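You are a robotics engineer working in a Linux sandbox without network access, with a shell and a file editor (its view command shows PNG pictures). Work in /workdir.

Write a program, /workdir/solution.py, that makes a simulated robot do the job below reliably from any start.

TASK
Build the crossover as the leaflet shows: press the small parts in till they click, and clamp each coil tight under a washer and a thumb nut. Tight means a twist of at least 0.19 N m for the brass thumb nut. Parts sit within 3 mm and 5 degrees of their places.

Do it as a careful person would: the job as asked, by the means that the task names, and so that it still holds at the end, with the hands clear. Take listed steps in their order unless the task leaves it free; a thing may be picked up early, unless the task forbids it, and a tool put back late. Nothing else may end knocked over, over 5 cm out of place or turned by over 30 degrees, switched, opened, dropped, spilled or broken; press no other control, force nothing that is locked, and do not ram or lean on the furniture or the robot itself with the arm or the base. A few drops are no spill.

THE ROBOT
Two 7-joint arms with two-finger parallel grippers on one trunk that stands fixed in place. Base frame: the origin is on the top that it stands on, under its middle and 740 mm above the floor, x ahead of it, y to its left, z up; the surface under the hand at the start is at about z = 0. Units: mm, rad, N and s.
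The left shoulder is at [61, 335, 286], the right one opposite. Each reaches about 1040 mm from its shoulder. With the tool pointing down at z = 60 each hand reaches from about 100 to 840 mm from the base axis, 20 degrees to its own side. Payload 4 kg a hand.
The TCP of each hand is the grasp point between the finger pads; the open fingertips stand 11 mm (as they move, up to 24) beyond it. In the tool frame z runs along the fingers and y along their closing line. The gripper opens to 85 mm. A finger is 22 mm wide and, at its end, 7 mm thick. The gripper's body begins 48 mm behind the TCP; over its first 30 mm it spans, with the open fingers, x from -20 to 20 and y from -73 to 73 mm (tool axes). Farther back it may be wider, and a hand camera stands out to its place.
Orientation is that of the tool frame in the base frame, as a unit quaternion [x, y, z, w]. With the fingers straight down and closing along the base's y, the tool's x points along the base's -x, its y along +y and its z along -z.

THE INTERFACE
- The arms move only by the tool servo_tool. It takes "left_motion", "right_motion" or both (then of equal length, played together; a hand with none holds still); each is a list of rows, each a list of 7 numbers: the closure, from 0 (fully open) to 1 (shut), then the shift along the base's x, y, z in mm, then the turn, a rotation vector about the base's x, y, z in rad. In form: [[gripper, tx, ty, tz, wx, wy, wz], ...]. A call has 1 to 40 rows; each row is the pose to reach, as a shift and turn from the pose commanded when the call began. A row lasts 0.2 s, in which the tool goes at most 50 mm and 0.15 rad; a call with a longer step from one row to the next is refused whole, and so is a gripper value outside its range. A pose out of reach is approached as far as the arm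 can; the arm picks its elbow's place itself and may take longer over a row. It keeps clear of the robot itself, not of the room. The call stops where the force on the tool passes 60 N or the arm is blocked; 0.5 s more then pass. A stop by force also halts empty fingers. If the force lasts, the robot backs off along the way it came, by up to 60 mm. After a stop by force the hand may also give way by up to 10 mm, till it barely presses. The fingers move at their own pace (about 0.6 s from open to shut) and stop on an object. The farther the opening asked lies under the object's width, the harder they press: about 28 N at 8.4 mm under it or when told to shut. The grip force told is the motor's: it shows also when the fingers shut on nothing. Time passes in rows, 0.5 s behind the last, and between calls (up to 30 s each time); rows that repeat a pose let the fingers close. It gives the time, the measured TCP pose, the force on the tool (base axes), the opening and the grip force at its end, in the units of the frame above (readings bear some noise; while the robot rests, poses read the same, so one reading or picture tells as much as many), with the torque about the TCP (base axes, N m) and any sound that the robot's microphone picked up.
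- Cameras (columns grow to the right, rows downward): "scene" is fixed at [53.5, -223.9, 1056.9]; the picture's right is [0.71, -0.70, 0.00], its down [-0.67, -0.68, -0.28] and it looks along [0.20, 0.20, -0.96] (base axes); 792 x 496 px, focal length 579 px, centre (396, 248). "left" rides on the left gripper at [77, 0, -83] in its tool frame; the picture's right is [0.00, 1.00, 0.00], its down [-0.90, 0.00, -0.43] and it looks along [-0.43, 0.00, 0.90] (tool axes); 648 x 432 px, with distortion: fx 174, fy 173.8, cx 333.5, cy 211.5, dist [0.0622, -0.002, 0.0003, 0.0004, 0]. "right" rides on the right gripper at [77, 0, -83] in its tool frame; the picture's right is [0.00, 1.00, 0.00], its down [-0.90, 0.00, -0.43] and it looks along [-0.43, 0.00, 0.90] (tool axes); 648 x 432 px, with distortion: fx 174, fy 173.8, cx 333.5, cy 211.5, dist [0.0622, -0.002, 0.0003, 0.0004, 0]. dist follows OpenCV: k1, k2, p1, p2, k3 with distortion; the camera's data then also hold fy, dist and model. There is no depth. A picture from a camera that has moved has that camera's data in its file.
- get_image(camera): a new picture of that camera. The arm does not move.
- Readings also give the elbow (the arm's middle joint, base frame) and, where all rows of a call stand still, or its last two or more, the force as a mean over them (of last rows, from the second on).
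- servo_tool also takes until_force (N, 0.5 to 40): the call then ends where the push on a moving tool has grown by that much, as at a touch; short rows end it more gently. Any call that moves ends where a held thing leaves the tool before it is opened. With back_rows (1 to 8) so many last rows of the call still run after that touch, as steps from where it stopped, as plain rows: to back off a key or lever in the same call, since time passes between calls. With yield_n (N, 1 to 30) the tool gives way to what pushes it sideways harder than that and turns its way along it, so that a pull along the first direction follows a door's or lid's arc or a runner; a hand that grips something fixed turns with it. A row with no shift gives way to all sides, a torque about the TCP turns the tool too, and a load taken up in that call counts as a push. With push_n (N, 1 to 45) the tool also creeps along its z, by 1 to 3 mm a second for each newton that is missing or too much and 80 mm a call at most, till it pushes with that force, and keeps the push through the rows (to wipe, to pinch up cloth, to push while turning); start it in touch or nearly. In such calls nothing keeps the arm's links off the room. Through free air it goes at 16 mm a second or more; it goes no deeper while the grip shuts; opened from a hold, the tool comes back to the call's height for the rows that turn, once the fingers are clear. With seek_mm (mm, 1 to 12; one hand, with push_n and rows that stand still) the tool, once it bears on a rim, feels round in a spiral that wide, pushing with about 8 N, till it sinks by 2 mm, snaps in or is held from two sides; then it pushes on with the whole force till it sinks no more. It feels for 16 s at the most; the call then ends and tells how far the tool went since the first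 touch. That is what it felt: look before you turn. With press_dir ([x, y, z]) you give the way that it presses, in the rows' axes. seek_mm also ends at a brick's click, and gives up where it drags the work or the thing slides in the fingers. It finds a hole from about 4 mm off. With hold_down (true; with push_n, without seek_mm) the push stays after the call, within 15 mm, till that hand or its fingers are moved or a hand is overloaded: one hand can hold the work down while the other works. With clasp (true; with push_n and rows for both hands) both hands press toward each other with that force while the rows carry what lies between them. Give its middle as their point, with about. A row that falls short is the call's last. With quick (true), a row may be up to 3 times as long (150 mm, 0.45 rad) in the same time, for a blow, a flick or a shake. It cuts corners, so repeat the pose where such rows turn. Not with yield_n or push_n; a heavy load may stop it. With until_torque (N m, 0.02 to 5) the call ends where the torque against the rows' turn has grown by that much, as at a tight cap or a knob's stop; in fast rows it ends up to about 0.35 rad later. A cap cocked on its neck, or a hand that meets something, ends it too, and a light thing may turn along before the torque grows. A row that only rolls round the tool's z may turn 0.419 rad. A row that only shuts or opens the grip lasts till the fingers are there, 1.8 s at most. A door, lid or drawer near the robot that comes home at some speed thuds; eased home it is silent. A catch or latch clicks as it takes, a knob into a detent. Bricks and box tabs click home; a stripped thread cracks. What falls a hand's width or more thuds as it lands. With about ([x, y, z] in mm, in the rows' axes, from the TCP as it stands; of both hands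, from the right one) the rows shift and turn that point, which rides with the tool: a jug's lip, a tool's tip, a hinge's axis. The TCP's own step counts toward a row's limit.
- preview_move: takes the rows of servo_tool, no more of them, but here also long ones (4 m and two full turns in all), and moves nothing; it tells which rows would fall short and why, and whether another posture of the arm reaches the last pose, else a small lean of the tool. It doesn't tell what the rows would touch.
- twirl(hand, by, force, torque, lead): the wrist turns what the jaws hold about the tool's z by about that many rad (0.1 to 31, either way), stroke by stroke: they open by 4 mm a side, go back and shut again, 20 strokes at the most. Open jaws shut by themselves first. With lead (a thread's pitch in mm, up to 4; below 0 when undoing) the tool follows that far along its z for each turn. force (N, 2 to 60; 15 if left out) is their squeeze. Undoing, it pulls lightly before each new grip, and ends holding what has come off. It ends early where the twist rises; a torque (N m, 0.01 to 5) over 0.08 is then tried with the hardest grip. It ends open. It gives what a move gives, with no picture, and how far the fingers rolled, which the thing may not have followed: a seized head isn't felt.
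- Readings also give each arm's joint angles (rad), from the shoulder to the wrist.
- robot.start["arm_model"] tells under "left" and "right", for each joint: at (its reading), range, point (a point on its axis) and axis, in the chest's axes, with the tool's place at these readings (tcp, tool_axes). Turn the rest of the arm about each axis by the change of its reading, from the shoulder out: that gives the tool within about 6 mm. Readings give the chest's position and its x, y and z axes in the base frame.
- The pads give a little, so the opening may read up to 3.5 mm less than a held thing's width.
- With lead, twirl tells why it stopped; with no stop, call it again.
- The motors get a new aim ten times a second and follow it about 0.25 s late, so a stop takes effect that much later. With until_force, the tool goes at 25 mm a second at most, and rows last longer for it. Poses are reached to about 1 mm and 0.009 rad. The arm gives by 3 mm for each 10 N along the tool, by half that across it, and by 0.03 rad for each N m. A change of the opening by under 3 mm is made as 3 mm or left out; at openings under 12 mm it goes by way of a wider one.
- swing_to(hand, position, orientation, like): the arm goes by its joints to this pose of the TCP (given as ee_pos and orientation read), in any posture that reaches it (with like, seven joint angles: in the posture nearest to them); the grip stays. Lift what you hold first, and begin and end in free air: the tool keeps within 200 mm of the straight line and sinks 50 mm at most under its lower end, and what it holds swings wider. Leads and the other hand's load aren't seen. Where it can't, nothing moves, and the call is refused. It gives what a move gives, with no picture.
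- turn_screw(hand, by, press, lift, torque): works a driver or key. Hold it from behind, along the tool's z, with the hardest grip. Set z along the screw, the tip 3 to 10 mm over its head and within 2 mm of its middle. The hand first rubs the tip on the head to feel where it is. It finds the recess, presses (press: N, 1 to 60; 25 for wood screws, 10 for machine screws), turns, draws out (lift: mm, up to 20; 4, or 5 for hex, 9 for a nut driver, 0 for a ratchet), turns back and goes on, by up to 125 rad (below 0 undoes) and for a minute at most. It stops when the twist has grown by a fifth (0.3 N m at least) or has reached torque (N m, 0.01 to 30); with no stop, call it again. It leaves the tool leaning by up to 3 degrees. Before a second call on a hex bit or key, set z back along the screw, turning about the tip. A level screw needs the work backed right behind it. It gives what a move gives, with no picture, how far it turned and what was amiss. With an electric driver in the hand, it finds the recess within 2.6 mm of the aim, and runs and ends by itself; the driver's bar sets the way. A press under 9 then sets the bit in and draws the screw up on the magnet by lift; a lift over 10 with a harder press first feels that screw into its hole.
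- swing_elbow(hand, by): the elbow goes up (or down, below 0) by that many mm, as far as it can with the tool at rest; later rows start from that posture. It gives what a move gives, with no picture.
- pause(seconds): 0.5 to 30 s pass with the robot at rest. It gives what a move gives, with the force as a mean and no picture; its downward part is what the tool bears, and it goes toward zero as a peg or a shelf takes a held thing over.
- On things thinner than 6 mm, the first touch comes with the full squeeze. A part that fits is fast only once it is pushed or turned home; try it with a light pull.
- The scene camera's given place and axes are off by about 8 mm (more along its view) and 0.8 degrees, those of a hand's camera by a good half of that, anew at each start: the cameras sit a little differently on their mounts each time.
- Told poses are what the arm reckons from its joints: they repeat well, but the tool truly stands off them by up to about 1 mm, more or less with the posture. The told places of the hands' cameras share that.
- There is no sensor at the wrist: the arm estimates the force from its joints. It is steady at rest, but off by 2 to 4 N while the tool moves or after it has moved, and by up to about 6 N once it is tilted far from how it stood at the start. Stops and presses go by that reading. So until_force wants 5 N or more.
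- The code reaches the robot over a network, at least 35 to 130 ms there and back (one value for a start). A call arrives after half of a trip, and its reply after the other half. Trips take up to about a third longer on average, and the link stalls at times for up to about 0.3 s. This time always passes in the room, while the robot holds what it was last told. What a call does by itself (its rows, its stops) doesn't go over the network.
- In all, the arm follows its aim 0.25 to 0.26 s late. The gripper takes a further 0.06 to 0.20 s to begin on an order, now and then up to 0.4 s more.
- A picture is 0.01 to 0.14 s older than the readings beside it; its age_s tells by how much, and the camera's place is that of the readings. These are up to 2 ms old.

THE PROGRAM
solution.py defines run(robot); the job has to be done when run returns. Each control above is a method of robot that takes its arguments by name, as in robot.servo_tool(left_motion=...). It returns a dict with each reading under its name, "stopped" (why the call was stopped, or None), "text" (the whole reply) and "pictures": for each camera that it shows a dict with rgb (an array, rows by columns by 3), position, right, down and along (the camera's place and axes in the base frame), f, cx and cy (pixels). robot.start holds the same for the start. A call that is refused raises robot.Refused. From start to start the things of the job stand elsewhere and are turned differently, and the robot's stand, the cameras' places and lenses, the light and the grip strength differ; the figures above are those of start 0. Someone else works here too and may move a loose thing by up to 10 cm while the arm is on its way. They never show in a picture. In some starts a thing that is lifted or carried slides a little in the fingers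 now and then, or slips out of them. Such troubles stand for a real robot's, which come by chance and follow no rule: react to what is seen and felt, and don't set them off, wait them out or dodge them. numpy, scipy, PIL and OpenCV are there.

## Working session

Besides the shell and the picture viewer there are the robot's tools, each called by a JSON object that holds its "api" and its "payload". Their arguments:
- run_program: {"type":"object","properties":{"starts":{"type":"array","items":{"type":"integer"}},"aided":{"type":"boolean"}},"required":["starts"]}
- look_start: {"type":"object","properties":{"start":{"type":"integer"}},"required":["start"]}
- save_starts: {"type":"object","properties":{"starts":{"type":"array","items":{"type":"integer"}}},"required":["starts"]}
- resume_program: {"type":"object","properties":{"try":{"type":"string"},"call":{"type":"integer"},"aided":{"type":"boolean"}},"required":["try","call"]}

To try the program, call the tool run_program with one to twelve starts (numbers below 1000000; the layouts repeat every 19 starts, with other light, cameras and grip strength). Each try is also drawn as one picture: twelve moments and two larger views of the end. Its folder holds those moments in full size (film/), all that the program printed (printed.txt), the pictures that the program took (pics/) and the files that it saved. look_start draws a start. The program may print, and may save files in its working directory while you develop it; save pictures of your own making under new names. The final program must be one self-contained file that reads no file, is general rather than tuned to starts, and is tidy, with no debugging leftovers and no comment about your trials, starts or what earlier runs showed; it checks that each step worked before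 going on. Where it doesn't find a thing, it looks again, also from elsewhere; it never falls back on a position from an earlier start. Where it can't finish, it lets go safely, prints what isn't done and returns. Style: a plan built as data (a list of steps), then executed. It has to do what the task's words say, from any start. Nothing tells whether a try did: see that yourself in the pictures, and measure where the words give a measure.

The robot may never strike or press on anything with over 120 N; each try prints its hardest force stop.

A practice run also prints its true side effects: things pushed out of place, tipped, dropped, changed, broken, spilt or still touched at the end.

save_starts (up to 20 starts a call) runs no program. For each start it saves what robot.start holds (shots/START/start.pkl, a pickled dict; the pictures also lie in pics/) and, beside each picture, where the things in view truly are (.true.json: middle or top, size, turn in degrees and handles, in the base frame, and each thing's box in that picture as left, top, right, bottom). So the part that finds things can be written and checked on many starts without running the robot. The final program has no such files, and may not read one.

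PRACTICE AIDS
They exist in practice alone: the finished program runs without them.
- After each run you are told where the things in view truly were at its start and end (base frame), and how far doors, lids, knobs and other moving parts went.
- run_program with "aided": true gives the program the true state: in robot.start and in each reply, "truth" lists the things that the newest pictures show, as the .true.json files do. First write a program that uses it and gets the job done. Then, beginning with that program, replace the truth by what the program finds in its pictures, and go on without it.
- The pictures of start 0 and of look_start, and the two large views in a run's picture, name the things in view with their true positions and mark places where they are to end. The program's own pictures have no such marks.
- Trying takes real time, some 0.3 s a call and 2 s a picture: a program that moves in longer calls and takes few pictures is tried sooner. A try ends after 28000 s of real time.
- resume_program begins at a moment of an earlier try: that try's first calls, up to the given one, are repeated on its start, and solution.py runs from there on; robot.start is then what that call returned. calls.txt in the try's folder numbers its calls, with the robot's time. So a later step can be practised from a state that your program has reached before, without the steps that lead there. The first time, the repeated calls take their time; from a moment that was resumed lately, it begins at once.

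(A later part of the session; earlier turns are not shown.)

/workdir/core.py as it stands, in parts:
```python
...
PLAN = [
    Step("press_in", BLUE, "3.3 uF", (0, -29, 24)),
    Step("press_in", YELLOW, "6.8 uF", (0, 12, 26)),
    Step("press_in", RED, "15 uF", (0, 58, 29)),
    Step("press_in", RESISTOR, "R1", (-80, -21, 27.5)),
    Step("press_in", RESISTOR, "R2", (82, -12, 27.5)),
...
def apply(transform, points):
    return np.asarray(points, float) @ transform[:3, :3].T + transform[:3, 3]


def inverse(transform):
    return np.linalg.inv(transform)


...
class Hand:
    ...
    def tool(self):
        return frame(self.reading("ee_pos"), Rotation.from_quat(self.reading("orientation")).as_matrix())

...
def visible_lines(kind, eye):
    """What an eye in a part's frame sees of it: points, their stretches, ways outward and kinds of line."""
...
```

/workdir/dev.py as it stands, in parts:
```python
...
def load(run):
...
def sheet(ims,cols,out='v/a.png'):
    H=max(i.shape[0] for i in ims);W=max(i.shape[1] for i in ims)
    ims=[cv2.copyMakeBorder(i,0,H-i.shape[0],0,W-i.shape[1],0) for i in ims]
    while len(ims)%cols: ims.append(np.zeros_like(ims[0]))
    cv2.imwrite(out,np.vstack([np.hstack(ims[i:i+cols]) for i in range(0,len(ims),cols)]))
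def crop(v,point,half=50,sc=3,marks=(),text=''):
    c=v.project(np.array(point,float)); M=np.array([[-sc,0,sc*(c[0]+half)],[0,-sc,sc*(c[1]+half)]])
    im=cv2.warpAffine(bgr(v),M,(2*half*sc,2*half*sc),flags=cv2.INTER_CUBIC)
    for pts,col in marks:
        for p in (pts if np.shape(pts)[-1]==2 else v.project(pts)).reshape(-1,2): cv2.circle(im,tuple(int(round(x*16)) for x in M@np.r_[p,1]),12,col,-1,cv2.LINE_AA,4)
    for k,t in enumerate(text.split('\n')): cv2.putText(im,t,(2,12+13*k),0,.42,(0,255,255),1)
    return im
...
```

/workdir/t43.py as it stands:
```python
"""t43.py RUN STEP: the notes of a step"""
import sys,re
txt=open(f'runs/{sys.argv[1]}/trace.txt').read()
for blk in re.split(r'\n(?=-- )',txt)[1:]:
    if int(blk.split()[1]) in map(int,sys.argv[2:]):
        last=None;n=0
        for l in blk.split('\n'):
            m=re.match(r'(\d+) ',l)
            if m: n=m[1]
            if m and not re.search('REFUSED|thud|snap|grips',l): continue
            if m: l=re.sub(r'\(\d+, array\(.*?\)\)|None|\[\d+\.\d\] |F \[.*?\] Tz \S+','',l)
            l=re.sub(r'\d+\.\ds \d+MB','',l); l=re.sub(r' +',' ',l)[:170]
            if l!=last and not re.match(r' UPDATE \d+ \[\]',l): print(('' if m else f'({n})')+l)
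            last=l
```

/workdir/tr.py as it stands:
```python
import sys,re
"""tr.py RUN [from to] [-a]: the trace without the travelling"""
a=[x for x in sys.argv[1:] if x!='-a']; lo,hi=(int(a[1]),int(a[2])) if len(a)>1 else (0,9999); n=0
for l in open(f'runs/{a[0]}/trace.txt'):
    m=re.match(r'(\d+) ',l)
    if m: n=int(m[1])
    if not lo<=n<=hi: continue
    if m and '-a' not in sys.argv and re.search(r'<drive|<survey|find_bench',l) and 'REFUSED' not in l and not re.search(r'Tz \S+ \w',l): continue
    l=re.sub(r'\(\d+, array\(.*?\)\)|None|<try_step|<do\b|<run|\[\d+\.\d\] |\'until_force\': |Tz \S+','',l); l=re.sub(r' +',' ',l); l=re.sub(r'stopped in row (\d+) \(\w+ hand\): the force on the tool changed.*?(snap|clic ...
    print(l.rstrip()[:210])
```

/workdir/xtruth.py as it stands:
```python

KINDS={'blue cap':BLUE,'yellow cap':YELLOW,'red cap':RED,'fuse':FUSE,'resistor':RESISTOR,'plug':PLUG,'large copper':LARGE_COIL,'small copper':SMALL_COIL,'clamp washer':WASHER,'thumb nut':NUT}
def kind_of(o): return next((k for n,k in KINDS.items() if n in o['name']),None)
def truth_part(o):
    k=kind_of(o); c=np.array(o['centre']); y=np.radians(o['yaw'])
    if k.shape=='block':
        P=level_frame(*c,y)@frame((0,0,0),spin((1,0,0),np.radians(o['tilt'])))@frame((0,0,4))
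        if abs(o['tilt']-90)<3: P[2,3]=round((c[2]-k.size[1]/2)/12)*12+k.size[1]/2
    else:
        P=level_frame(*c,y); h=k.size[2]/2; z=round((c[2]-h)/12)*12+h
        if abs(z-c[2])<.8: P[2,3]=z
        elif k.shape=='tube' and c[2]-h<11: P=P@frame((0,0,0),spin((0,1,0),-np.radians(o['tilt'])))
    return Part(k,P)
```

```bash
cd /workdir && python3 t43.py 031_start56 3 4 6 7; python3 t43.py 031_start65 7; python3 t43.py 031_start64 4;  python3 t43.py 031_start63 3; python3 t43.py 031_start59 5
```

```text
(0)-- 3 resistor t=228 view 30 call 128
(129) pick left at [ 204. -173. 6.] yaw/tilt [ 0.29 -0.92] w 48 rank 3.8 rest None
139 251.2 l set_opening<grips<pick -> [ 212.9 -170.6 23.5 0.29 -0.92 0. ] j7 2.5 w 47.9 
(140)TROUBLE there is no way to bring the resistor to R1
(146) pick right at [ 220. -141. 6.] yaw/tilt [ 0. -0.92] w 48 rank 3.9 rest None
157 288.5 r set_opening<grips<pick -> [ 230.6 -140.6 23. -0.01 -0.92 0. ] j7 2.7 w 47.9 
(162) CARRIED resistor [0. 0. 0.] None
(164) GOAL resistor [352.44, 100.33, 38.0, 0.0, 0.65, 0.0]
169 307.8 r feel_to<feel_in<press_in {'until_force': 20} -> [352. 100.2 38.1 0. 0.65 0. ] j7 0.7 w 47.9 snap 
(0)-- 4 resistor t=310 view 33 call 171
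(172) pick left at [ 111. -159. 6.] yaw/tilt [-2.75 0. ] w 13 rank 4.9 rest [ 100. -141.]
182 334.1 l set_opening<grips<pick -> [ 110.8 -159.2 25.6 -2.74 0. -0. ] j7 -1.9 w 13.3 
(190) pick right at [ 100. -141. 6.] yaw/tilt [-0.52 -0.92] w 48 rank 3.8 rest None
198 370.2 r set_opening<grips<pick -> [ 109.2 -145.6 22.7 -0.53 -0.92 -0. ] j7 -2.8 w 47.9 
(202) CARRIED resistor [0. 0. 0.] None
(204) GOAL resistor [394.32, -61.63, 37.55, -3.14, 0.65, 0.0]
(219)TROUBLE the resistor doesn't find its way in
(227) pick right at [220. 59. 6.] yaw/tilt [-1.05 -0.92] w 48 rank 4.1 rest None
235 433.0 r set_opening<grips<pick -> [224.7 50.3 23.2 -1.05 -0.92 0. ] j7 0.1 w 47.9 
(242) CARRIED resistor [0. 0. 0.] None
(244) GOAL resistor [361.42, -61.66, 37.77, 0.0, 0.65, 0.0]
251 464.4 r feel_to<fingertips_click<press_in {'until_force': 24} -> [378.5 -61.7 58. -0.01 -0.01 -0.01] j7 1.9 w 0.0 stopped in row 16 (right hand): the force on the too
(0)-- 6 terminal plug t=495 view 40 call 272
(273) pick right at [ 569. -376. 8.] yaw/tilt [-4.56 -0.92] w 27 rank 3.8 rest None
281 516.6 r set_opening<grips<pick -> [ 567.1 -367. 25. 1.69 -0.92 -0. ] j7 -2.6 w 26.6 
(283)TROUBLE the terminal plug slipped out of the fingers
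(287) UPDATE 2 ['?terminal plug'] 
(302) UPDATE 5 ['terminal plug new[463. 129. 29.]'] 
(302) pick right at [ 560. -236. 8.] yaw/tilt [0.85 0.3 ] w 27 rank 4.6 rest [260. -20.]
313 608.2 r set_opening<grips<pick -> [ 557. -240.3 27.3 0.86 0.3 0. ] j7 -1.8 w 26.6 
(322) pick left at [260. -20. 8.] yaw/tilt [-1.57 -0.92] w 27 rank 4.0 rest None
332 650.9 l set_opening<grips<pick -> [259.6 -34.2 24.8 -1.58 -0.92 0. ] j7 -2.8 w 26.6 
(336) CARRIED terminal plug [0. 0. 0.] None
(338) GOAL terminal plug [342.69, 99.88, 42.94, -3.14, 0.65, 0.0]
340 667.9 l feel_to<feel_in<press_in {'until_force': 20} -> [342.8 99.9 42.4 -3.14 0.66 -0. ] j7 -0.3 w 26.6 snap 
(0)-- 7 terminal plug t=670 view 51 call 342
(345)TROUBLE there is no safe way to take the terminal plug
(350) UPDATE 2 ['terminal plug new[468. -73. 17.]'] 
(350) pick right at [468. -73. 17.] yaw/tilt [ 1.56 -0.6 ] w 15 rank 4.3 rest None
(357) UPDATE 1 ['terminal plug new[384. -94. 28.]'] 
(361)TROUBLE there is no safe way to take the terminal plug
(366) pick right at [385. -95. 28.] yaw/tilt [-0.02 -0.6 ] w 15 rank 0.8 rest None
375 793.2 r set_opening<grips<pick -> [399.1 -94.5 56.8 -0.03 -0.6 -0.01] j7 2.8 w 0.0 
(376)TROUBLE the fingers didn't get the terminal plug squarely
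(381) pick right at [383. -94. 26.] yaw/tilt [-1.59 0. ] w 27 rank 5.0 rest None
(385) UPDATE 1 ['?terminal plug'] 
(391) pick right at [383. -94. 26.] yaw/tilt [-1.59 0. ] w 27 rank 4.9 rest None
(395) UPDATE 1 ['?terminal plug'] 
(401) pick right at [383. -94. 26.] yaw/tilt [-1.59 0. ] w 27 rank 4.9 rest None
(405) UPDATE 1 ['?terminal plug'] 
(414)TROUBLE there is no safe way to take the terminal plug
(418) pick right at [383. -95. 29.] yaw/tilt [ 0. -0.3] w 15 rank -0.7 rest None
(423) UPDATE 1 ['?terminal plug'] 
(429) UPDATE 2 ['terminal plug new[384. 102. 28.]'] 
(432)TROUBLE there is no safe way to take the terminal plug
(436) UPDATE 2 ['?terminal plug'] 
(478) UPDATE 5 ['terminal plug new[464. 57. 28.]'] 
(478) pick left at [464. 57. 28.] yaw/tilt [-1.58 -0.8 ] w 15 rank -1.1 rest None
(483) UPDATE 1 ['terminal plug new[476. 78. 28.]'] 
(485) pick left at [476. 78. 28.] yaw/tilt [ 1.52 -0.8 ] w 15 rank 3.9 rest None
(489) UPDATE 1 ['terminal plug new[465. 128. 22.]'] 
(491) pick left at [465. 128. 22.] yaw/tilt [-4.7 -0.92] w 15 rank 4.1 rest None
(494) UPDATE 1 ['terminal plug new[459. 137. 23.]'] 
(497)TROUBLE there is no safe way to take the terminal plug
(497)
(0)-- 7 terminal plug t=645 view 41 call 299
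(300) pick left at [ 251. -362. 8.] yaw/tilt [-3.38 0. ] w 27 rank 1.7 rest [ 169. -260.]
310 669.6 l set_opening<grips<pick -> [ 246. -362. 25.4 2.88 -0. 0. ] j7 -1.0 w 27.2 
(312)TROUBLE the terminal plug slipped out of the fingers
(320) UPDATE 2 ['terminal plug new[ 234. -344. 13.]'] 
(320) pick right at [ 234. -344. 13.] yaw/tilt [ 1.12 -0.6 ] w 26 rank 1.3 rest [ 169. -180.]
328 709.2 r set_opening<grips<pick -> [ 242. -339. 40.3 1.14 -0.6 0.1 ] j7 -2.7 w 18.2 
(329)TROUBLE the fingers didn't get the terminal plug squarely
(334) UPDATE 2 ['terminal plug'] 
(334) pick left at [ 236. -346. 13.] yaw/tilt [ 1.13 -0.6 ] w 26 rank 1.1 rest [ 169. -260.]
344 743.3 l set_opening<grips<pick -> [ 243.9 -341.9 39.9 1.15 -0.6 0.12] j7 1.5 w 18.2 
(345)TROUBLE the fingers didn't get the terminal plug squarely
(351) UPDATE 2 ['terminal plug'] 
(351) pick left at [ 239. -346. 13.] yaw/tilt [-2.03 0.3 ] w 26 rank 1.2 rest [ 169. -300.]
(359) pick left at [ 237. -347. 14.] yaw/tilt [-2.02 0.3 ] w 26 rank 1.7 rest [ 169. -300.]
366 795.4 l set_opening<grips<pick -> [ 246.3 -346.9 43.2 -2.04 0.29 -0.18] j7 -2.1 w 18.2 
(367)TROUBLE the fingers didn't get the terminal plug squarely
(375) UPDATE 2 ['terminal plug new[ 240. -346. 9.]'] 
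(375) pick left at [ 240. -346. 9.] yaw/tilt [ 1.16 -0.3 ] w 26 rank -0.5 rest [ 169. -260.]
387 847.8 l set_opening<grips<pick -> [ 242.9 -353.5 29.9 1.18 -0.21 0.03] j7 0.8 w 25.9 
(396) pick left at [ 169. -260. 8.] yaw/tilt [ 0.52 -0.92] w 27 rank 3.9 rest None
403 874.4 l set_opening<grips<pick -> [ 178.8 -254.3 25. 0.54 -0.92 0. ] j7 2.4 w 26.9 
(407) CARRIED terminal plug [0. 0. 0.] None
(409) GOAL terminal plug [289.61, 19.66, 42.85, 3.14, 0.65, 0.0]
411 891.9 l feel_to<feel_in<press_in {'until_force': 20} -> [289.6 20.1 42.3 3.14 0.66 -0. ] j7 -0.4 w 26.9 snap 
(0)-- 4 resistor t=378 view 39 call 198
(199) pick left at [ 174. -317. 6.] yaw/tilt [-2.78 0.3 ] w 13 rank 4.7 rest [ 180. -300.]
206 390.8 l set_opening<grips<pick -> [ 177.1 -316.2 28.2 -2.78 0.3 0. ] j7 -1.4 w 13.1 
(209)TROUBLE swing_to was refused: it found no way there; nothing moved
210 swing_to REFUSED swing_to was refused: it found no way there; nothing moved
(221)TROUBLE the left hand fell short
(227) pick left at [ 180. -300. 6.] yaw/tilt [-3.14 0. ] w 13 rank 5.0 rest [ 180. -300.]
235 438.5 l set_opening<grips<pick -> [ 179.4 -299.6 26.1 -3.14 -0. 0. ] j7 -1.4 w 13.1 
(244) pick left at [ 180. -300. 6.] yaw/tilt [ 0.52 -0.92] w 48 rank 3.9 rest None
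251 472.5 l set_opening<grips<pick -> [ 188.4 -294.7 23.5 0.53 -0.92 0. ] j7 2.3 w 48.1 
(255) CARRIED resistor [0. 0. 0.] None
(257) GOAL resistor [394.73, -61.66, 38.31, -3.14, 0.65, -0.0]
259 489.4 l feel_to<feel_in<press_in {'until_force': 20} -> [394.9 -62.1 38.1 -3.14 0.65 -0. ] j7 -0.5 w 48.1 snap 
(0)-- 3 resistor t=361 view 38 call 182
(183) pick right at [ 252. -148. 6.] yaw/tilt [ 0.05 -0.92] w 48 rank 2.9 rest None
(187) UPDATE 1 ['resistor'] 
191 387.1 r set_opening<grips<pick -> [ 257.9 -149.5 23.5 0.06 -0.92 0. ] j7 2.8 w 48.0 
(196) CARRIED resistor [0. 0. 0.] None
(198) GOAL resistor [385.88, 100.39, 35.91, 3.14, 0.65, 0.0]
(214)TROUBLE the resistor doesn't find its way in
(223) pick right at [220. 59. 6.] yaw/tilt [-1.05 -0.92] w 48 rank 4.1 rest None
231 454.4 r set_opening<grips<pick -> [224.8 49.1 22.7 -1.05 -0.92 0. ] j7 0.1 w 48.0 
(237) CARRIED resistor [0. 0. 0.] None
(239) GOAL resistor [352.68, 100.49, 38.54, -0.0, 0.65, 0.0]
(254)TROUBLE the resistor doesn't find its way in
(262) pick right at [220. 59. 6.] yaw/tilt [-1.05 -1.04] w 48 rank 4.0 rest None
270 522.2 r set_opening<grips<pick -> [225.8 48.6 21.7 -1.05 -1.04 0. ] j7 0.1 w 48.0 
(272)TROUBLE swing_to was refused: it found no way there; nothing moved
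273 swing_to REFUSED swing_to was refused: it found no way there; nothing moved
(279)TROUBLE swing_to was refused: it found no way there; nothing moved
280 swing_to REFUSED swing_to was refused: it found no way there; nothing moved
(288) CARRIED resistor [0. 0. 0.] None
(290) GOAL resistor [353.68, 100.49, 40.2, -0.0, 0.53, 0.0]
296 551.7 r feel_to<feel_in<press_in {'until_force': 20} -> [353.8 100.4 39.3 -0. 0.53 0. ] j7 1.0 w 48.0 snap 
(0)-- 5 fuse t=430 view 36 call 206
(207) pick right at [201. -43. 6.] yaw/tilt [-2.82 0. ] w 12 rank 4.9 rest None
217 451.7 r set_opening<grips<pick -> [201.1 -42.4 27.5 -2.81 -0. -0. ] j7 -0.8 w 12.0 
(221) CARRIED fuse [0. 0. 0.] None
(223) GOAL fuse [330.43, 38.68, 43.83, -1.58, -0.0, 0.0]
235 479.8 r set_opening<grips<press_in<make_move -> [330.7 39.2 49.8 -1.57 -0. -0.01] j7 0.6 w 12.0 
(235)TROUBLE the fuse doesn't click in
(241) pick right at [220. -0. 6.] yaw/tilt [-3.14 0. ] w 12 rank 5.0 rest None
250 503.9 r set_opening<grips<pick -> [218.9 0.2 27.2 3.14 -0. -0. ] j7 -1.1 w 12.0 
(254) CARRIED fuse [0. 0. 0.] None
(256) GOAL fuse [330.42, 37.89, 43.53, -1.58, -0.0, 0.0]
289 556.5 r set_opening<grips<press_in<make_move -> [331. 40.3 50.2 -1.58 -0. -0.01] j7 0.6 w 12.0 
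(289)TROUBLE the fuse doesn't click in
(295) pick right at [220. -0. 6.] yaw/tilt [0. 0.] w 12 rank 4.7 rest None
303 588.9 r set_opening<grips<pick -> [219.7 -1.1 26.9 -0. -0. 0. ] j7 2.0 w 12.0 
(307) CARRIED fuse [0. 0. 0.] None
(309) GOAL fuse [330.42, 38.22, 43.23, -1.58, 0.0, 0.0]
316 608.6 r feel_to<fingertips_click<press_in {'until_force': 24} -> [331. 37.3 50.9 -1.57 -0. 0. ] j7 0.6 w 0.0 stopped in row 17 (right hand): the force on the tool cha
```

```bash
cd /workdir && python3 tr.py 031_start56 196 219 | cut -c1-150;  python3 tr.py 031_start56 244 251 | cut -c1-150; python3 tr.py 031_start63 188 214| cut -c1-150;  python3 tr.py 031_start63 229 254| cut -c1-150
```

```text
196 366.6 r go<pick<make_move -> [ 109.6 -146. 51.3 -0.53 -0.92 -0. ] j7 -2.9 w 61.9 F [-0.7, -0.8, 2.8]
197 368.6 r feel_to<pick {10} -> [ 109.4 -146.4 23. -0.53 -0.92 -0. ] j7 -2.8 w 61.9 F [-0.4, 0.7, -0.2]
198 370.2 r set_opening<grips<pick -> [ 109.2 -145.6 22.7 -0.53 -0.92 -0. ] j7 -2.8 w 47.9 F [-1.2, -0.4, 0.8]
199 371.4 r rise<pick<make_move -> [ 108.9 -146.3 58.7 -0.53 -0.92 -0. ] j7 -2.9 w 47.9 F [1.2, 0.4, -2.4]
 CARRIED resistor [0. 0. 0.]
204 385.1 r go<over_seat<feel_in -> [395. -61.6 49.2 3.14 0.65 0. ] j7 -0.4 w 47.9 F [-0.7, -0.8, 1.8]
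 GOAL resistor [394.32, -61.63, 37.55, -3.14, 0.65, 0.0]
205 386.7 r feel_to<feel_in<press_in {10} -> [394.7 -61.3 45.1 -3.14 0.66 0. ] j7 -0.4 w 47.9 F [0.7, -2.6, 0.4] TOUCH
206 388.4 r feel_to<feel_in<press_in {20} -> [394.7 -61.4 45.1 3.14 0.65 0. ] j7 -0.3 w 47.9 F [0.8, -1.4, 0.0] TOUCH
207 389.2 r go<feel_in<press_in<make_move -> [393.4 -60.3 46.9 -3.14 0.65 -0. ] j7 -0.4 w 47.9 F [0.2, -2.2, 0.0]
208 390.7 r feel_to<feel_in<press_in {10} -> [393.7 -60.6 45. 3.14 0.65 0. ] j7 -0.4 w 47.9 F [-0.2, -0.8, -0.1] TOUCH
209 392.4 r feel_to<feel_in<press_in {20} -> [394.1 -60.7 45. -3.14 0.65 -0. ] j7 -0.4 w 47.9 F [-0.7, -1.0, -0.1] TOUCH
210 393.2 r go<feel_in<press_in<make_move -> [394.3 -62.8 47.2 -3.14 0.64 -0. ] j7 -0.3 w 47.9 F [-2.3, 0.7, -2.2]
211 394.6 r feel_to<feel_in<press_in {10} -> [394. -62.8 45.3 -3.14 0.65 -0. ] j7 -0.3 w 47.9 F [0.0, -1.7, 1.2] TOUCH
212 396.4 r feel_to<feel_in<press_in {20} -> [394.3 -62.6 45.2 -3.14 0.65 -0. ] j7 -0.3 w 47.9 F [0.1, -2.3, -0.6] TOUCH
213 397.2 r go<feel_in<press_in<make_move -> [391.6 -61.5 46.6 3.14 0.65 -0. ] j7 -0.4 w 47.9 F [0.3, -0.5, -2.9]
214 398.0 r go<feel_in<press_in<make_move -> [393.2 -62.1 48. -3.14 0.65 0.01] j7 -0.4 w 47.9 F [-1.7, -0.1, -1.8]
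215 399.5 r feel_to<feel_in<press_in {10} -> [393.7 -62.2 45. -3.14 0.65 0. ] j7 -0.4 w 47.9 F [-0.9, -1.1, -0.3] TOUCH
216 401.2 r feel_to<feel_in<press_in {20} -> [393.9 -62.2 44.9 -3.14 0.66 -0. ] j7 -0.3 w 47.9 F [-2.4, -0.9, 0.6] TOUCH
217 401.9 r go<feel_in<press_in<make_move -> [395.2 -61.3 47.2 -3.14 0.65 -0. ] j7 -0.4 w 47.9 F [-0.7, 0.4, -1.5]
218 403.5 r feel_to<feel_in<press_in {10} -> [396.1 -61.2 44.6 -3.14 0.65 -0. ] j7 -0.4 w 47.9 F [-1.6, 0.3, 0.7] TOUCH
219 405.5 r feel_to<feel_in<press_in {20} -> [396.3 -61.8 43.7 -3.14 0.65 0. ] j7 -0.4 w 47.9 F [-2.0, -2.4, 0.6] TOUCH
TROUBLE the resistor doesn't find its way in
244 451.5 r go<over_seat<feel_in -> [361.6 -61.6 49.7 0. 0.65 -0. ] j7 0.1 w 47.9 F [-0.5, 0.7, 4.8]
 GOAL resistor [361.42, -61.66, 37.77, 0.0, 0.65, 0.0]
245 453.2 r feel_to<feel_in<press_in {10} -> [361.1 -61.5 43.8 0. 0.66 -0. ] j7 0.1 w 47.9 F [-1.3, 2.2, 6.8] TOUCH
246 455.3 r feel_to<feel_in<press_in {20} -> [360.8 -62. 38.6 0. 0.66 0. ] j7 0.1 w 47.9 F [-2.0, -0.4, 4.6] TOUCH
247 456.2 r set_opening<let_go<press_in<make_move -> [361.7 -61.6 38.7 -0. 0.65 -0. ] j7 0.1 w 57.2 F [-2.6, 1.7, 3.5]
248 457.4 r rise<press_in<make_move -> [362.5 -60.5 65.7 -0.01 0.64 0. ] j7 0.2 w 57.2 F [0.5, 2.1, 2.5]
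249 459.9 r go<fingertips_click<press_in<make_move -> [378.1 -61.4 81.9 -0.01 -0.01 -0.01] j7 1.9 w 0.0 F [-0.2, -0.7, 1.2]
250 460.7 r go<fingertips_click<press_in<make_move -> [377.6 -61.7 68. -0.01 -0.01 -0.01] j7 1.9 w 0.0 F [-0.4, 1.6, 1.5]
251 464.4 r feel_to<fingertips_click<press_in {24} -> [378.5 -61.7 58. -0.01 -0.01 -0.01] j7 1.9 w 0.0 F [-1.5, 1.4, 2.1] TOUCH snap {'stopped in row 
-- 5 fuse t=464 view 38 call 251
189 383.5 r go<pick<make_move -> [ 257.2 -149.4 51.2 0.06 -0.92 0. ] j7 2.8 w 62.3 F [-0.7, -1.9, 2.9]
190 385.5 r feel_to<pick {10} -> [ 257.9 -149.4 22.9 0.06 -0.92 0. ] j7 2.8 w 62.3 F [-1.0, -1.8, 0.8]
191 387.1 r set_opening<grips<pick -> [ 257.9 -149.5 23.5 0.06 -0.92 0. ] j7 2.8 w 48.0 F [-0.9, -2.7, 1.4]
192 388.5 r rise<pick<make_move -> [ 257.5 -149.4 59.5 0.06 -0.92 0. ] j7 2.7 w 48.0 F [1.0, -3.3, -1.9]
 CARRIED resistor [0. 0. 0.]
198 402.8 r go<over_seat<feel_in -> [385.8 100.3 47.4 3.14 0.65 0. ] j7 -0.6 w 48.0 F [0.7, -1.1, 0.0]
 GOAL resistor [385.88, 100.39, 35.91, 3.14, 0.65, 0.0]
199 404.6 r feel_to<feel_in<press_in {10} -> [385.9 100.7 42.7 3.14 0.65 -0. ] j7 -0.6 w 48.0 F [-0.2, -2.3, -0.4] TOUCH
200 406.4 r feel_to<feel_in<press_in {20} -> [386. 100.7 42.6 -3.14 0.65 -0. ] j7 -0.6 w 48.0 F [-1.5, -2.7, -0.2] TOUCH
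201 407.1 r go<feel_in<press_in<make_move -> [386.4 101.2 45.5 3.13 0.64 0.01] j7 -0.6 w 48.0 F [0.5, 0.0, 0.0]
202 408.6 r feel_to<feel_in<press_in {10} -> [386.2 101.6 43.1 3.13 0.64 0. ] j7 -0.6 w 48.0 F [2.3, -2.1, 1.5] TOUCH
203 410.6 r feel_to<feel_in<press_in {20} -> [386.7 102.1 43.1 3.13 0.64 0. ] j7 -0.6 w 48.0 F [-1.4, -1.3, 1.3] TOUCH
204 411.4 r go<feel_in<press_in<make_move -> [385.1 97.8 45.5 -3.14 0.65 0. ] j7 -0.6 w 48.0 F [-1.3, -1.7, 0.9]
205 412.2 r go<feel_in<press_in<make_move -> [385.7 99. 45.5 3.14 0.65 -0. ] j7 -0.6 w 48.0 F [1.2, -0.3, 0.7]
206 414.0 r feel_to<feel_in<press_in {10} -> [385.8 100.1 41.6 -3.14 0.65 -0.01] j7 -0.6 w 48.0 F [-2.7, -3.0, 1.8] TOUCH
207 415.9 r feel_to<feel_in<press_in {20} -> [385.7 100.1 41.5 3.14 0.65 0. ] j7 -0.6 w 48.0 F [-3.2, -0.8, 4.3] TOUCH
208 416.7 r go<feel_in<press_in<make_move -> [384.7 99.9 43.6 3.13 0.64 0. ] j7 -0.6 w 48.0 F [0.0, -1.0, 0.8]
209 418.3 r feel_to<feel_in<press_in {10} -> [384.9 100.3 42.1 3.14 0.64 0. ] j7 -0.6 w 48.0 F [0.4, -3.9, 1.6] TOUCH
210 420.2 r feel_to<feel_in<press_in {20} -> [385. 100.1 42. 3.14 0.65 -0.01] j7 -0.6 w 48.0 F [1.1, -1.4, 2.0] TOUCH
211 421.1 r go<feel_in<press_in<make_move -> [386.6 99.8 43.7 3.14 0.65 0. ] j7 -0.6 w 48.0 F [1.6, -2.0, 2.0]
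212 421.9 r go<feel_in<press_in<make_move -> [388.4 100.2 44.4 3.14 0.65 0. ] j7 -0.6 w 48.0 F [1.0, -1.2, 0.3]
213 423.4 r feel_to<feel_in<press_in {10} -> [388.6 100.5 42.6 3.14 0.65 -0. ] j7 -0.6 w 48.0 F [1.1, -0.4, 0.6] TOUCH
214 425.2 r feel_to<feel_in<press_in {20} -> [388.7 100.9 42.7 3.14 0.65 -0. ] j7 -0.6 w 48.0 F [-0.9, -0.5, 0.3] TOUCH
TROUBLE the resistor doesn't find its way in
229 450.5 r go<pick<make_move -> [225. 49.6 51.2 -1.05 -0.92 0. ] j7 -0.0 w 62.0 F [1.2, 0.1, -0.5]
230 452.7 r feel_to<pick {10} -> [224.7 49.1 22.7 -1.05 -0.92 0. ] j7 0.1 w 62.0 F [1.3, 1.3, 0.4]
231 454.4 r set_opening<grips<pick -> [224.8 49.1 22.7 -1.05 -0.92 0. ] j7 0.1 w 48.0 F [1.5, 1.5, 0.4]
232 455.6 r rise<pick<make_move -> [224.5 49.1 58.9 -1.05 -0.92 0. ] j7 -0.1 w 48.0 F [2.6, 2.2, -0.2]
 CARRIED resistor [0. 0. 0.]
239 471.1 r go<over_seat<feel_in -> [353.1 100.6 51. -0. 0.65 -0. ] j7 0.8 w 48.0 F [-1.1, 3.6, 2.4]
 GOAL resistor [352.68, 100.49, 38.54, -0.0, 0.65, 0.0]
240 473.0 r feel_to<feel_in<press_in {10} -> [352.8 100.6 44.5 -0. 0.66 -0. ] j7 0.7 w 48.0 F [-1.3, 1.2, 1.4] TOUCH
241 474.8 r feel_to<feel_in<press_in {20} -> [352.8 100.4 44.4 -0. 0.65 -0. ] j7 0.8 w 48.0 F [-1.4, 2.7, 2.3] TOUCH
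242 475.6 r go<feel_in<press_in<make_move -> [352.5 98.9 46.4 -0.01 0.64 0.01] j7 0.8 w 48.0 F [-0.2, 2.5, 2.8]
243 477.1 r feel_to<feel_in<press_in {10} -> [352.5 100. 45. -0.01 0.64 0. ] j7 0.8 w 48.0 F [-2.1, 1.2, 4.6] TOUCH
244 479.0 r feel_to<feel_in<press_in {20} -> [352.3 99.8 44.4 0. 0.65 0.01] j7 0.7 w 48.0 F [-1.6, 2.0, 3.3] TOUCH
245 479.9 r go<feel_in<press_in<make_move -> [352.5 101.7 46.5 -0.01 0.64 -0.01] j7 0.8 w 48.0 F [-1.7, 1.7, 1.3]
246 481.3 r feel_to<feel_in<press_in {10} -> [352.9 101.7 46.1 -0.01 0.65 -0. ] j7 0.8 w 48.0 F [-3.1, 0.9, 4.8] TOUCH
247 483.2 r feel_to<feel_in<press_in {20} -> [352.8 101.5 45.2 -0.01 0.65 -0. ] j7 0.8 w 48.0 F [-0.4, 1.2, 1.8] TOUCH
248 484.0 r go<feel_in<press_in<make_move -> [354.8 100.5 47.3 -0.01 0.64 0. ] j7 0.8 w 48.0 F [-0.9, 1.6, 1.2]
249 485.5 r feel_to<feel_in<press_in {10} -> [353.3 100.5 45. 0. 0.64 0. ] j7 0.8 w 48.0 F [-3.4, 3.6, 2.2] TOUCH
250 487.3 r feel_to<feel_in<press_in {20} -> [353.4 100.8 44.5 -0. 0.65 0. ] j7 0.7 w 48.0 F [-4.6, 1.6, 1.5] TOUCH
251 488.1 r go<feel_in<press_in<make_move -> [352.4 100.1 46.6 -0. 0.65 -0. ] j7 0.8 w 48.0 F [-0.8, 2.4, 2.8]
252 488.9 r go<feel_in<press_in<make_move -> [350.9 100.8 47. -0. 0.65 -0. ] j7 0.8 w 48.0 F [-0.4, 2.6, 2.4]
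253 490.3 r feel_to<feel_in<press_in {10} -> [350.9 101. 45.5 -0. 0.65 -0. ] j7 0.7 w 48.0 F [0.5, 3.6, 2.1] TOUCH
254 492.1 r feel_to<feel_in<press_in {20} -> [351.4 100.9 45.5 -0. 0.65 -0. ] j7 0.8 w 48.0 F [-0.4, 1.4, 1.3] TOUCH
TROUBLE the resistor doesn't find its way in
```

```bash
cd /workdir && python3 tr.py 031_start59 215 236 | cut -c1-150;  python3 tr.py 031_start59 254 289 | cut -c1-150; python3 tr.py 031_start59 307 316 | cut -c1-150; cat t33.py
```

```text
215 448.6 r go<pick<make_move -> [200. -42.3 55.2 -2.82 -0. 0.01] j7 -0.8 w 26.0 F [-1.6, 0.9, -0.1]
216 450.5 r feel_to<pick {10} -> [199.8 -42.3 26.8 -2.82 -0. 0. ] j7 -0.8 w 26.0 F [-2.1, -0.6, -0.9]
217 451.7 r set_opening<grips<pick -> [201.1 -42.4 27.5 -2.81 -0. -0. ] j7 -0.8 w 12.0 F [0.2, 0.4, 0.0]
218 453.0 r rise<pick<make_move -> [201.2 -42.7 63.5 -2.81 -0. -0. ] j7 -0.8 w 12.0 F [-2.3, 0.1, -1.5]
 CARRIED fuse [0. 0. 0.]
223 460.6 r go<over_seat<feel_in -> [330.3 38.4 58.5 -1.57 0. -0. ] j7 0.6 w 12.0 F [-0.8, 0.7, 0.7]
 GOAL fuse [330.43, 38.68, 43.83, -1.58, -0.0, 0.0]
224 462.6 r feel_to<feel_in<press_in {10} -> [331. 38.9 50.7 -1.57 0. -0. ] j7 0.6 w 12.0 F [-2.1, 0.4, 0.8] TOUCH
225 464.0 r feel_to<feel_in<press_in {10} -> [331. 38.7 50.6 -1.57 -0.01 -0. ] j7 0.6 w 12.0 F [-2.2, -0.1, 0.2] TOUCH
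226 464.9 r set_opening<let_go<press_in<make_move -> [331.1 38.6 50.5 -1.58 -0. 0. ] j7 0.6 w 20.4 F [-0.8, 0.0, -0.4]
227 466.1 r rise<press_in<make_move -> [330.5 38.5 76.7 -1.59 0. 0.01] j7 0.6 w 20.4 F [-1.1, -0.3, -0.6]
228 467.3 r go<fingertips_click<press_in<make_move -> [330.3 38.2 76.5 -1.6 0. 0.01] j7 0.6 w 0.0 F [-1.2, 0.0, -2.0]
229 468.1 r go<fingertips_click<press_in<make_move -> [329.9 37.7 63.4 -1.6 0.01 0.01] j7 0.6 w 0.0 F [-1.0, 0.1, -0.3]
230 471.2 r feel_to<fingertips_click<press_in {24} -> [331.5 37.8 58.4 -1.6 -0. 0.01] j7 0.6 w 0.0 F [-1.4, -1.0, 1.2] TOUCH
231 474.5 r feel_to<fingertips_click<press_in {36} -> [330.5 36.3 57.2 -1.59 0. -0. ] j7 0.6 w 0.0 F [-3.0, -0.9, 2.1] TOUCH
232 475.3 r go<fingertips_click<press_in<make_move -> [330.1 38.5 75.8 -1.59 0. 0. ] j7 0.6 w 0.0 F [-2.6, -0.9, -1.0]
233 476.5 r go<press_in<make_move -> [330.6 38.9 86.2 -1.57 -0. -0.01] j7 0.6 w 20.9 F [-0.9, -0.5, 0.3]
234 478.9 r feel_to<press_in<make_move {10} -> [330.3 39.1 49.7 -1.57 -0. -0.01] j7 0.6 w 20.9 F [-2.1, -0.5, -0.1]
235 479.8 r set_opening<grips<press_in<make_move -> [330.7 39.2 49.8 -1.57 -0. -0.01] j7 0.6 w 12.0 F [-0.9, -0.5, -0.1]
TROUBLE the fuse doesn't click in
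236 481.4 r rise<free_hands -> [330.3 39.2 104.6 -1.57 -0. -0.01] j7 0.6 w 12.0 F [-1.2, -0.4, -0.1]
 CARRIED fuse [0. 0. 0.]
256 513.5 r go<over_seat<feel_in -> [330.3 37.9 58.4 -1.57 0. -0. ] j7 0.6 w 11.6 F [-1.7, -0.8, -0.9]
 GOAL fuse [330.42, 37.89, 43.53, -1.58, -0.0, 0.0]
257 515.0 r feel_to<feel_in<press_in {10} -> [330.6 38.1 57.2 -1.57 0. -0. ] j7 0.6 w 11.6 F [-1.4, 0.1, -1.2] TOUCH
258 516.3 r feel_to<feel_in<press_in {10} -> [330.6 38.2 57.1 -1.57 0. -0. ] j7 0.6 w 11.6 F [-1.4, 0.2, 0.8] TOUCH
259 517.1 r go<feel_in<press_in<make_move -> [330.2 36.2 59. -1.57 -0.01 0. ] j7 0.6 w 11.6 F [-1.2, -0.6, -1.8]
260 518.5 r feel_to<feel_in<press_in {10} -> [330.6 36.3 57. -1.57 -0.01 0. ] j7 0.6 w 11.6 F [-2.2, -2.2, 0.7] TOUCH
261 519.8 r feel_to<feel_in<press_in {10} -> [330.7 36.2 56.8 -1.58 -0. 0. ] j7 0.6 w 11.6 F [-1.5, 0.1, 0.2] TOUCH
262 520.5 r go<feel_in<press_in<make_move -> [329.8 39.3 59.3 -1.58 0.01 0. ] j7 0.6 w 11.6 F [-2.0, 0.4, -1.0]
263 521.9 r feel_to<feel_in<press_in {10} -> [329.8 39.8 57.1 -1.58 0.01 0. ] j7 0.6 w 11.6 F [-2.1, -1.2, -0.2] TOUCH
264 523.4 r feel_to<feel_in<press_in {10} -> [330.3 39.6 56.9 -1.57 -0. -0. ] j7 0.6 w 11.6 F [-1.7, -0.1, 0.1] TOUCH
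265 524.1 r go<feel_in<press_in<make_move -> [331.4 37.3 59.5 -1.58 0. 0. ] j7 0.6 w 11.6 F [-1.6, 0.0, -0.2]
266 525.6 r feel_to<feel_in<press_in {10} -> [331.9 37.4 56.9 -1.58 0. 0. ] j7 0.6 w 11.6 F [-1.3, -0.6, 0.6] TOUCH
267 526.9 r feel_to<feel_in<press_in {10} -> [331.9 37.4 56.8 -1.58 0. 0. ] j7 0.6 w 11.6 F [-0.8, -1.3, -0.2] TOUCH
268 527.7 r go<feel_in<press_in<make_move -> [329.2 38. 59.3 -1.58 -0. -0. ] j7 0.6 w 11.6 F [-1.8, 0.3, -1.0]
269 529.2 r feel_to<feel_in<press_in {10} -> [330.5 37.7 56.7 -1.58 -0.01 0.01] j7 0.6 w 11.6 F [2.2, -0.5, 0.1] TOUCH
270 530.5 r feel_to<feel_in<press_in {10} -> [330.4 37.8 56.8 -1.57 -0. 0.01] j7 0.6 w 11.6 F [0.7, -0.4, 0.6] TOUCH
271 531.2 r go<feel_in<press_in<make_move -> [328.2 35.5 59.3 -1.57 0. -0.01] j7 0.6 w 11.6 F [-0.7, 0.2, -1.5]
272 532.0 r go<feel_in<press_in<make_move -> [330.8 34.6 59.5 -1.57 0.01 0. ] j7 0.6 w 11.6 F [-0.3, 0.2, -1.4]
273 533.6 r feel_to<feel_in<press_in {10} -> [330.7 35.6 54.3 -1.57 0.01 0. ] j7 0.6 w 11.6 F [-2.0, -0.2, 0.4] TOUCH
274 535.0 r feel_to<feel_in<press_in {10} -> [330.6 35.5 54.4 -1.58 -0. 0.01] j7 0.6 w 11.6 F [-0.5, -0.3, 0.6] TOUCH
275 535.7 r go<feel_in<press_in<make_move -> [331. 40.1 56.9 -1.58 0. -0. ] j7 0.6 w 11.6 F [-0.5, 0.2, -0.9]
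276 537.6 r feel_to<feel_in<press_in {10} -> [330.7 40.4 49.9 -1.58 0. -0. ] j7 0.6 w 11.6 F [-1.5, -1.0, 0.1] TOUCH
277 538.5 r feel_to<feel_in<press_in {10} -> [330.8 40.3 49.8 -1.58 -0.01 -0. ] j7 0.6 w 11.6 F [-2.6, -3.1, 7.3]
278 539.3 r feel_to<feel_in<press_in<make_move -> [330.6 40.2 49.9 -1.58 -0.01 -0. ] j7 0.6 w 11.6 F [-1.0, -0.4, -0.8]
279 540.2 r set_opening<let_go<press_in<make_move -> [330.7 40.3 49.8 -1.58 -0.01 -0. ] j7 0.6 w 20.9 F [-1.1, -0.1, -0.9]
280 541.4 r rise<press_in<make_move -> [330.1 40.2 75.8 -1.58 -0.01 -0. ] j7 0.6 w 20.9 F [-1.8, 0.7, -1.9]
281 542.6 r go<fingertips_click<press_in<make_move -> [330.3 40.2 76. -1.58 -0.01 -0. ] j7 0.6 w 0.0 F [-1.9, 0.7, -1.8]
282 543.4 r go<fingertips_click<press_in<make_move -> [330.2 40.2 63.6 -1.58 -0. -0. ] j7 0.6 w 0.0 F [-1.2, -0.7, 0.2]
283 546.7 r feel_to<fingertips_click<press_in {24} -> [331.3 39.7 58.5 -1.58 -0.01 -0. ] j7 0.6 w 0.0 F [-1.0, -2.0, 1.9] TOUCH
284 550.1 r feel_to<fingertips_click<press_in {36} -> [331.4 40. 58.3 -1.58 -0. 0. ] j7 0.6 w 0.0 F [-1.2, -2.3, 2.9] TOUCH
285 550.8 r go<fingertips_click<press_in<make_move -> [329.1 39.8 75.2 -1.58 0.01 0. ] j7 0.6 w 0.0 F [-1.5, -0.3, -1.1]
286 551.6 r go<fingertips_click<press_in<make_move -> [330.3 40.2 76.4 -1.58 0. -0. ] j7 0.6 w 0.0 F [-1.7, -0.6, -0.6]
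287 552.8 r go<press_in<make_move -> [330.7 39.8 86.7 -1.58 -0. -0.01] j7 0.6 w 20.9 F [-0.7, -0.3, -1.2]
288 555.4 r feel_to<press_in<make_move {10} -> [330.6 40.2 50.1 -1.58 -0. -0.01] j7 0.6 w 20.9 F [-1.2, -0.4, -1.3]
289 556.5 r set_opening<grips<press_in<make_move -> [331. 40.3 50.2 -1.58 -0. -0.01] j7 0.6 w 12.0 F [0.1, 0.0, -1.4]
TROUBLE the fuse doesn't click in
 CARRIED fuse [0. 0. 0.]
309 597.6 r go<over_seat<feel_in -> [330.7 38.3 58.1 -1.57 -0. -0. ] j7 0.6 w 12.0 F [-1.2, -0.7, -0.6]
 GOAL fuse [330.42, 38.22, 43.23, -1.58, 0.0, 0.0]
310 599.4 r feel_to<feel_in<press_in {10} -> [330.8 37.9 47.5 -1.57 -0. -0. ] j7 0.6 w 12.0 F [-2.2, -0.9, 4.5]
311 600.1 r feel_to<feel_in<press_in<make_move -> [330.8 37.9 47.5 -1.57 -0. -0. ] j7 0.6 w 12.0 F [-1.9, -0.2, -0.1]
312 601.1 r set_opening<let_go<press_in<make_move -> [330.8 37.8 47.3 -1.57 -0. -0. ] j7 0.6 w 20.4 F [-2.0, -0.4, -0.3]
313 602.2 r rise<press_in<make_move -> [330.3 37.8 73.5 -1.57 -0. -0. ] j7 0.6 w 20.4 F [-1.6, 0.1, -1.7]
314 603.5 r go<fingertips_click<press_in<make_move -> [330.4 37.6 76.2 -1.57 -0. -0. ] j7 0.6 w 0.0 F [-2.7, 0.5, -0.7]
315 604.2 r go<fingertips_click<press_in<make_move -> [330.7 37.9 62.7 -1.57 -0. -0. ] j7 0.6 w 0.0 F [-2.0, -0.2, 0.5]
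316 608.6 r feel_to<fingertips_click<press_in {24} -> [331. 37.3 50.9 -1.57 -0. 0. ] j7 0.6 w 0.0 F [-0.8, -1.8, 2.5] TOUCH snap {'stopped in row 17 (
-- 6 terminal plug t=609 view 42 call 316
import re,glob,sys,numpy as np
"""t33.py PREFIX word...: one line for each insertion"""
for f in sorted(glob.glob(f'runs/{sys.argv[1]}_*/trace.txt')):
    cur=None; n=0
    def out():
        if cur and any(w in cur for w in sys.argv[2:]): print(f.split('/')[1][9:],cur)
    for l in open(f):
        m=re.match(r'(\d+) ',l)
        if m: n=int(m[1])
        if 'CARRIED' in l: out(); cur=f"{n} "+re.sub(r' +',' ',l.strip()[8:]).replace('[0. 0. 0.]','-'); g=None
        elif 'GOAL' in l: g=eval(l[l.index('['):])
        elif l.startswith('--') or 'pick ' in l[:10]: out(); cur=None
        elif cur and 'TROUBLE' in l: cur+=' !!'+l[12:].strip()[-22:]
        elif cur and g and 'until_force' in l and ('<feel_in' in l or 'fingertips' in l):
            p=np.array(l[l.index('-> [')+4:].split(']')[0].split(),float); F=re.search(r"until_force': (\d+)",l)[1]
            d=(p[:2]-g[:2])@np.array([[np.cos(g[3]),-np.sin(g[3])],[np.sin(g[3]),np.cos(g[3])]])
            cur+=(f' P{F}' if 'fingertips' in l else f' {F}:{p[2]-g[2]:.1f}'+(f'({d[0]:.1f},{d[1]:.1f})' if np.abs(d).max()>.9 else ''))+'*'*('snap' in l)
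    out()
```

```bash
cd /workdir && python3 t33.py 031 resistor | cut -c1-200; python3 t33.py 030 resistor | cut -c1-220; python3 t33.py 031 plug | cut -c1-120 | awk '{print}' | sed 's/terminal plug - None//' | paste - - 
```

```text
54 173 resistor - None 10:6.3 20:0.2*
54 213 resistor - None 10:6.4 20:6.4 10:4.6 20:0.3*
55 169 resistor - None 10:5.9 20:0.6*
55 208 resistor - None 10:6.2 20:0.2*
56 162 resistor - None 10:6.8 20:7.1 10:5.5 20:0.1*
56 202 resistor - None 10:7.6 20:7.6 10:7.5(0.6,-1.0) 20:7.5(0.2,-0.9) 10:7.8(0.3,1.2) 20:7.7(0.0,1.0) 10:7.5 20:7.4 10:7.1(-1.8,-0.4) 20:6.2(-2.0,0.2) !!oesn't find its way in
56 242 resistor - None 10:6.0 20:0.8 P24*
57 163 resistor - None 10:6.3 20:5.9 10:7.1(-0.0,-1.4) 20:7.0(-0.0,-1.5) 10:6.0 20:1.0 P24*
57 212 resistor - None 10:6.7 20:1.7 P24*
58 189 resistor - None 10:6.6 20:0.8 P24*
58 240 resistor - None 10:6.2 20:6.1 10:6.0 20:0.6
59 158 resistor - None 10:6.2 20:5.7 10:5.7(-0.2,-1.1) 20:-0.9*
59 200 resistor [ 1.3 -0. 1.7] None 10:5.8 20:-0.9*
60 203 resistor - None 10:5.8 20:0.2*
60 242 resistor - None 10:6.0 20:0.6 P24*
61 161 resistor - None 10:6.9 20:6.3(-1.3,0.3) 10:5.6 20:-0.0*
61 200 resistor - None 10:5.9 20:-0.1*
62 141 resistor - None 10:5.5 20:0.8 P24*
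62 178 resistor - None 10:7.1 20:6.7 10:7.2(-0.2,-1.7) 20:7.2(-0.0,-1.7) 10:4.6(1.0,0.8) 20:0.2*
63 196 resistor - None 10:6.8 20:6.7 10:7.2(-0.3,-1.2) 20:7.2(-0.8,-1.7) 10:5.7 20:5.6 10:6.2(1.0,0.1) 20:6.1 10:6.7(-2.7,-0.1) 20:6.8(-2.8,-0.5) !!oesn't find its way in
63 237 resistor - None 10:6.0 20:5.9 10:6.5 20:5.9 10:7.6(0.2,1.2) 20:6.7(0.1,1.0) 10:6.5 20:6.0 10:7.0(-1.8,0.5) 20:7.0(-1.3,0.4) !!oesn't find its way in
63 288 resistor - None 10:6.4 20:6.4 10:5.5 20:-0.9*
63 332 resistor - None 10:6.2 20:6.5 10:4.4 20:0.5 P24*
64 192 resistor - None 10:4.4 20:0.1*
64 255 resistor - None 10:6.8 20:-0.2*
65 183 resistor - None 10:5.8 20:1.2 P24*
65 227 resistor - None 10:6.3 20:0.8 P24*
43 540 resistor - true[-1.5 -1.5 0.6] tilt 6 10:6.6 20:6.2 10:4.2(0.4,-1.6) 20:-2.4(-3.6,-1.5) P24 P36 !!istor doesn't click in
43 591 resistor - true[ 0.3 -0.1 -0.4] tilt 1 10:6.7 20:0.8*
43 694 resistor - true[ 1.2 0.7 -6. ] tilt 90 10:-0.7(-1.0,-0.4) 20:-0.7 P24 P36 !!istor doesn't click in
43 734 resistor - true[ 0.7 -0.5 -5.7] tilt 90 10:-0.6 20:-0.9 P24 P36 !!istor doesn't click in
43 775 resistor - true[ 0.3 -0.5 -3.1] tilt 90 10:0.3 20:0.3 P24 P36 !!istor doesn't click in
43 812 resistor - true[-2.3 -0.1 -1.8] tilt 90 10:0.7 20:0.5 P24 P36 !!istor doesn't click in
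44 330 resistor - true[ 0.2 -0.3 0.3] tilt 0 10:4.8 20:-0.4*
46 306 resistor - true[-2.3 0.4 -1.1] tilt 0 10:5.7 20:2.1 P24*
46 393 resistor - true[0.4 0.7 0.2] tilt 0 10:7.5 20:4.8*
47 265 resistor - true[-0.2 -0.8 -0.4] tilt 0 10:6.5 20:6.3 10:6.8 20:0.9*
47 334 resistor - true[2.6 0.6 1.2] tilt 3 10:7.6 20:5.3(-2.1,-0.3) 10:5.7(-0.2,-2.4) 20:4.8(0.1,-2.0) 10:2.2(0.0,1.5) 20:-2.3(-2.2,1.1) P24 P36 !!istor doesn't click in
47 404 resistor - true[1. 0.2 1.5] tilt 0 10:4.8 20:-0.5*
48 577 resistor - true[-1.7 0.1 3.5] tilt 1 10:9.2 20:9.1 10:7.9(-0.9,-1.7) 20:-0.4(-1.0,0.1)*
48 682 resistor - true[ 0.3 -0.2 -0.7] tilt 0 10:6.9 20:6.9 10:6.7 20:0.8*
49 263 resistor - true[-0.5 0.3 -0.9] tilt 0 10:4.2 20:0.2*
51 313 resistor - true[ 1.1 -0.3 -0.7] tilt 0 10:5.2 20:-0.5*
51 396 resistor - true[-0.3 -0.1 0.7] tilt 0 10:5.7 20:-0.8*
52 255 resistor - true[-0.4 -0. 0.2] tilt 0 10:6.4 20:0.3*
53 276 resistor - true[-0.1 0.1 0.7] tilt 0 10:7.3 20:5.1 10:7.0 20:6.7 10:6.3 20:0.5*
54 278  10:5.7 20:-1.1*	54 316  10:7.2 20:-0.2*
55 255  10:5.9 20:-0.9*	55 289  10:5.9 20:-0.8*
56 336  10:6.1 20:-0.5*	57 277  10:7.2 20:7.2 10:6.0(-0.4,-1.0) 20:-0.6*
57 316  10:6.3 20:-0.2*	58 290  10:6.3 20:-0.3*
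58 331  10:6.7 20:-0.6*	59 363  10:6.9 20:0.1*
59 403  10:6.6 20:-0.4*	60 327  10:6.9 20:-0.4*
60 366  10:6.3 20:-0.7*	61 258  10:5.4 20:-0.1*
61 295  10:8.9 20:8.8 10:8.9(-0.1,-1.2) 20:8.8(-0.5,-1.6) 10:8.8(0.3,1.7) 20:9.0(0.4,1.3) 10:8.9(1.8	62 249  10:5.1 20:-0.6*
62 289  10:6.8 20:-0.6*	63 401  10:6.0 20:-0.9*
63 440  10:6.5 20:-0.3*	64 319  10:4.1 20:-0.5*
64 358  10:6.7 20:1.1(-1.0,0.3)*	65 293  10:6.6 20:-0.4*
65 407  10:6.5 20:-0.6*	
```

```bash
cd /workdir && cat > t46.py <<'E'
"""t46.py RUN CALL...: the pictures at these calls with the known parts drawn in"""
from dev import *
L,vs=load(sys.argv[1]); ims=[]
for c in map(int,sys.argv[2:]):
    i=next(i for i,v in enumerate(vs) if v.call>=c); v=vs[i]; kind=PLAN[v.step].kind; nxt=vs[min(i+1,len(vs)-1)]
    if v.part: P=v.tool@v.held
    elif nxt.part: P=min([p for n,p,f in nxt.parts if n==kind.name],key=lambda p:np.linalg.norm(p[:3,3]-v.tool[:3,3]))
    else: P=min([p for n,p,f in nxt.parts if n==kind.name and not f] or [v.tool],key=lambda p:np.linalg.norm(p[:3,3]-v.tool[:3,3]))
    pts=apply(P,visible_lines(kind,apply(inverse(P),v.eye))[0])
    ims.append(crop(v,P[:3,3],50,4,[(pts[::2],(0,0,255))],text=f'{v.call} {v.caller}'))
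sheet(ims,4)
E
python3 t46.py 031_start59 212 221 245 254 298 307
```

```text
(no output)
```

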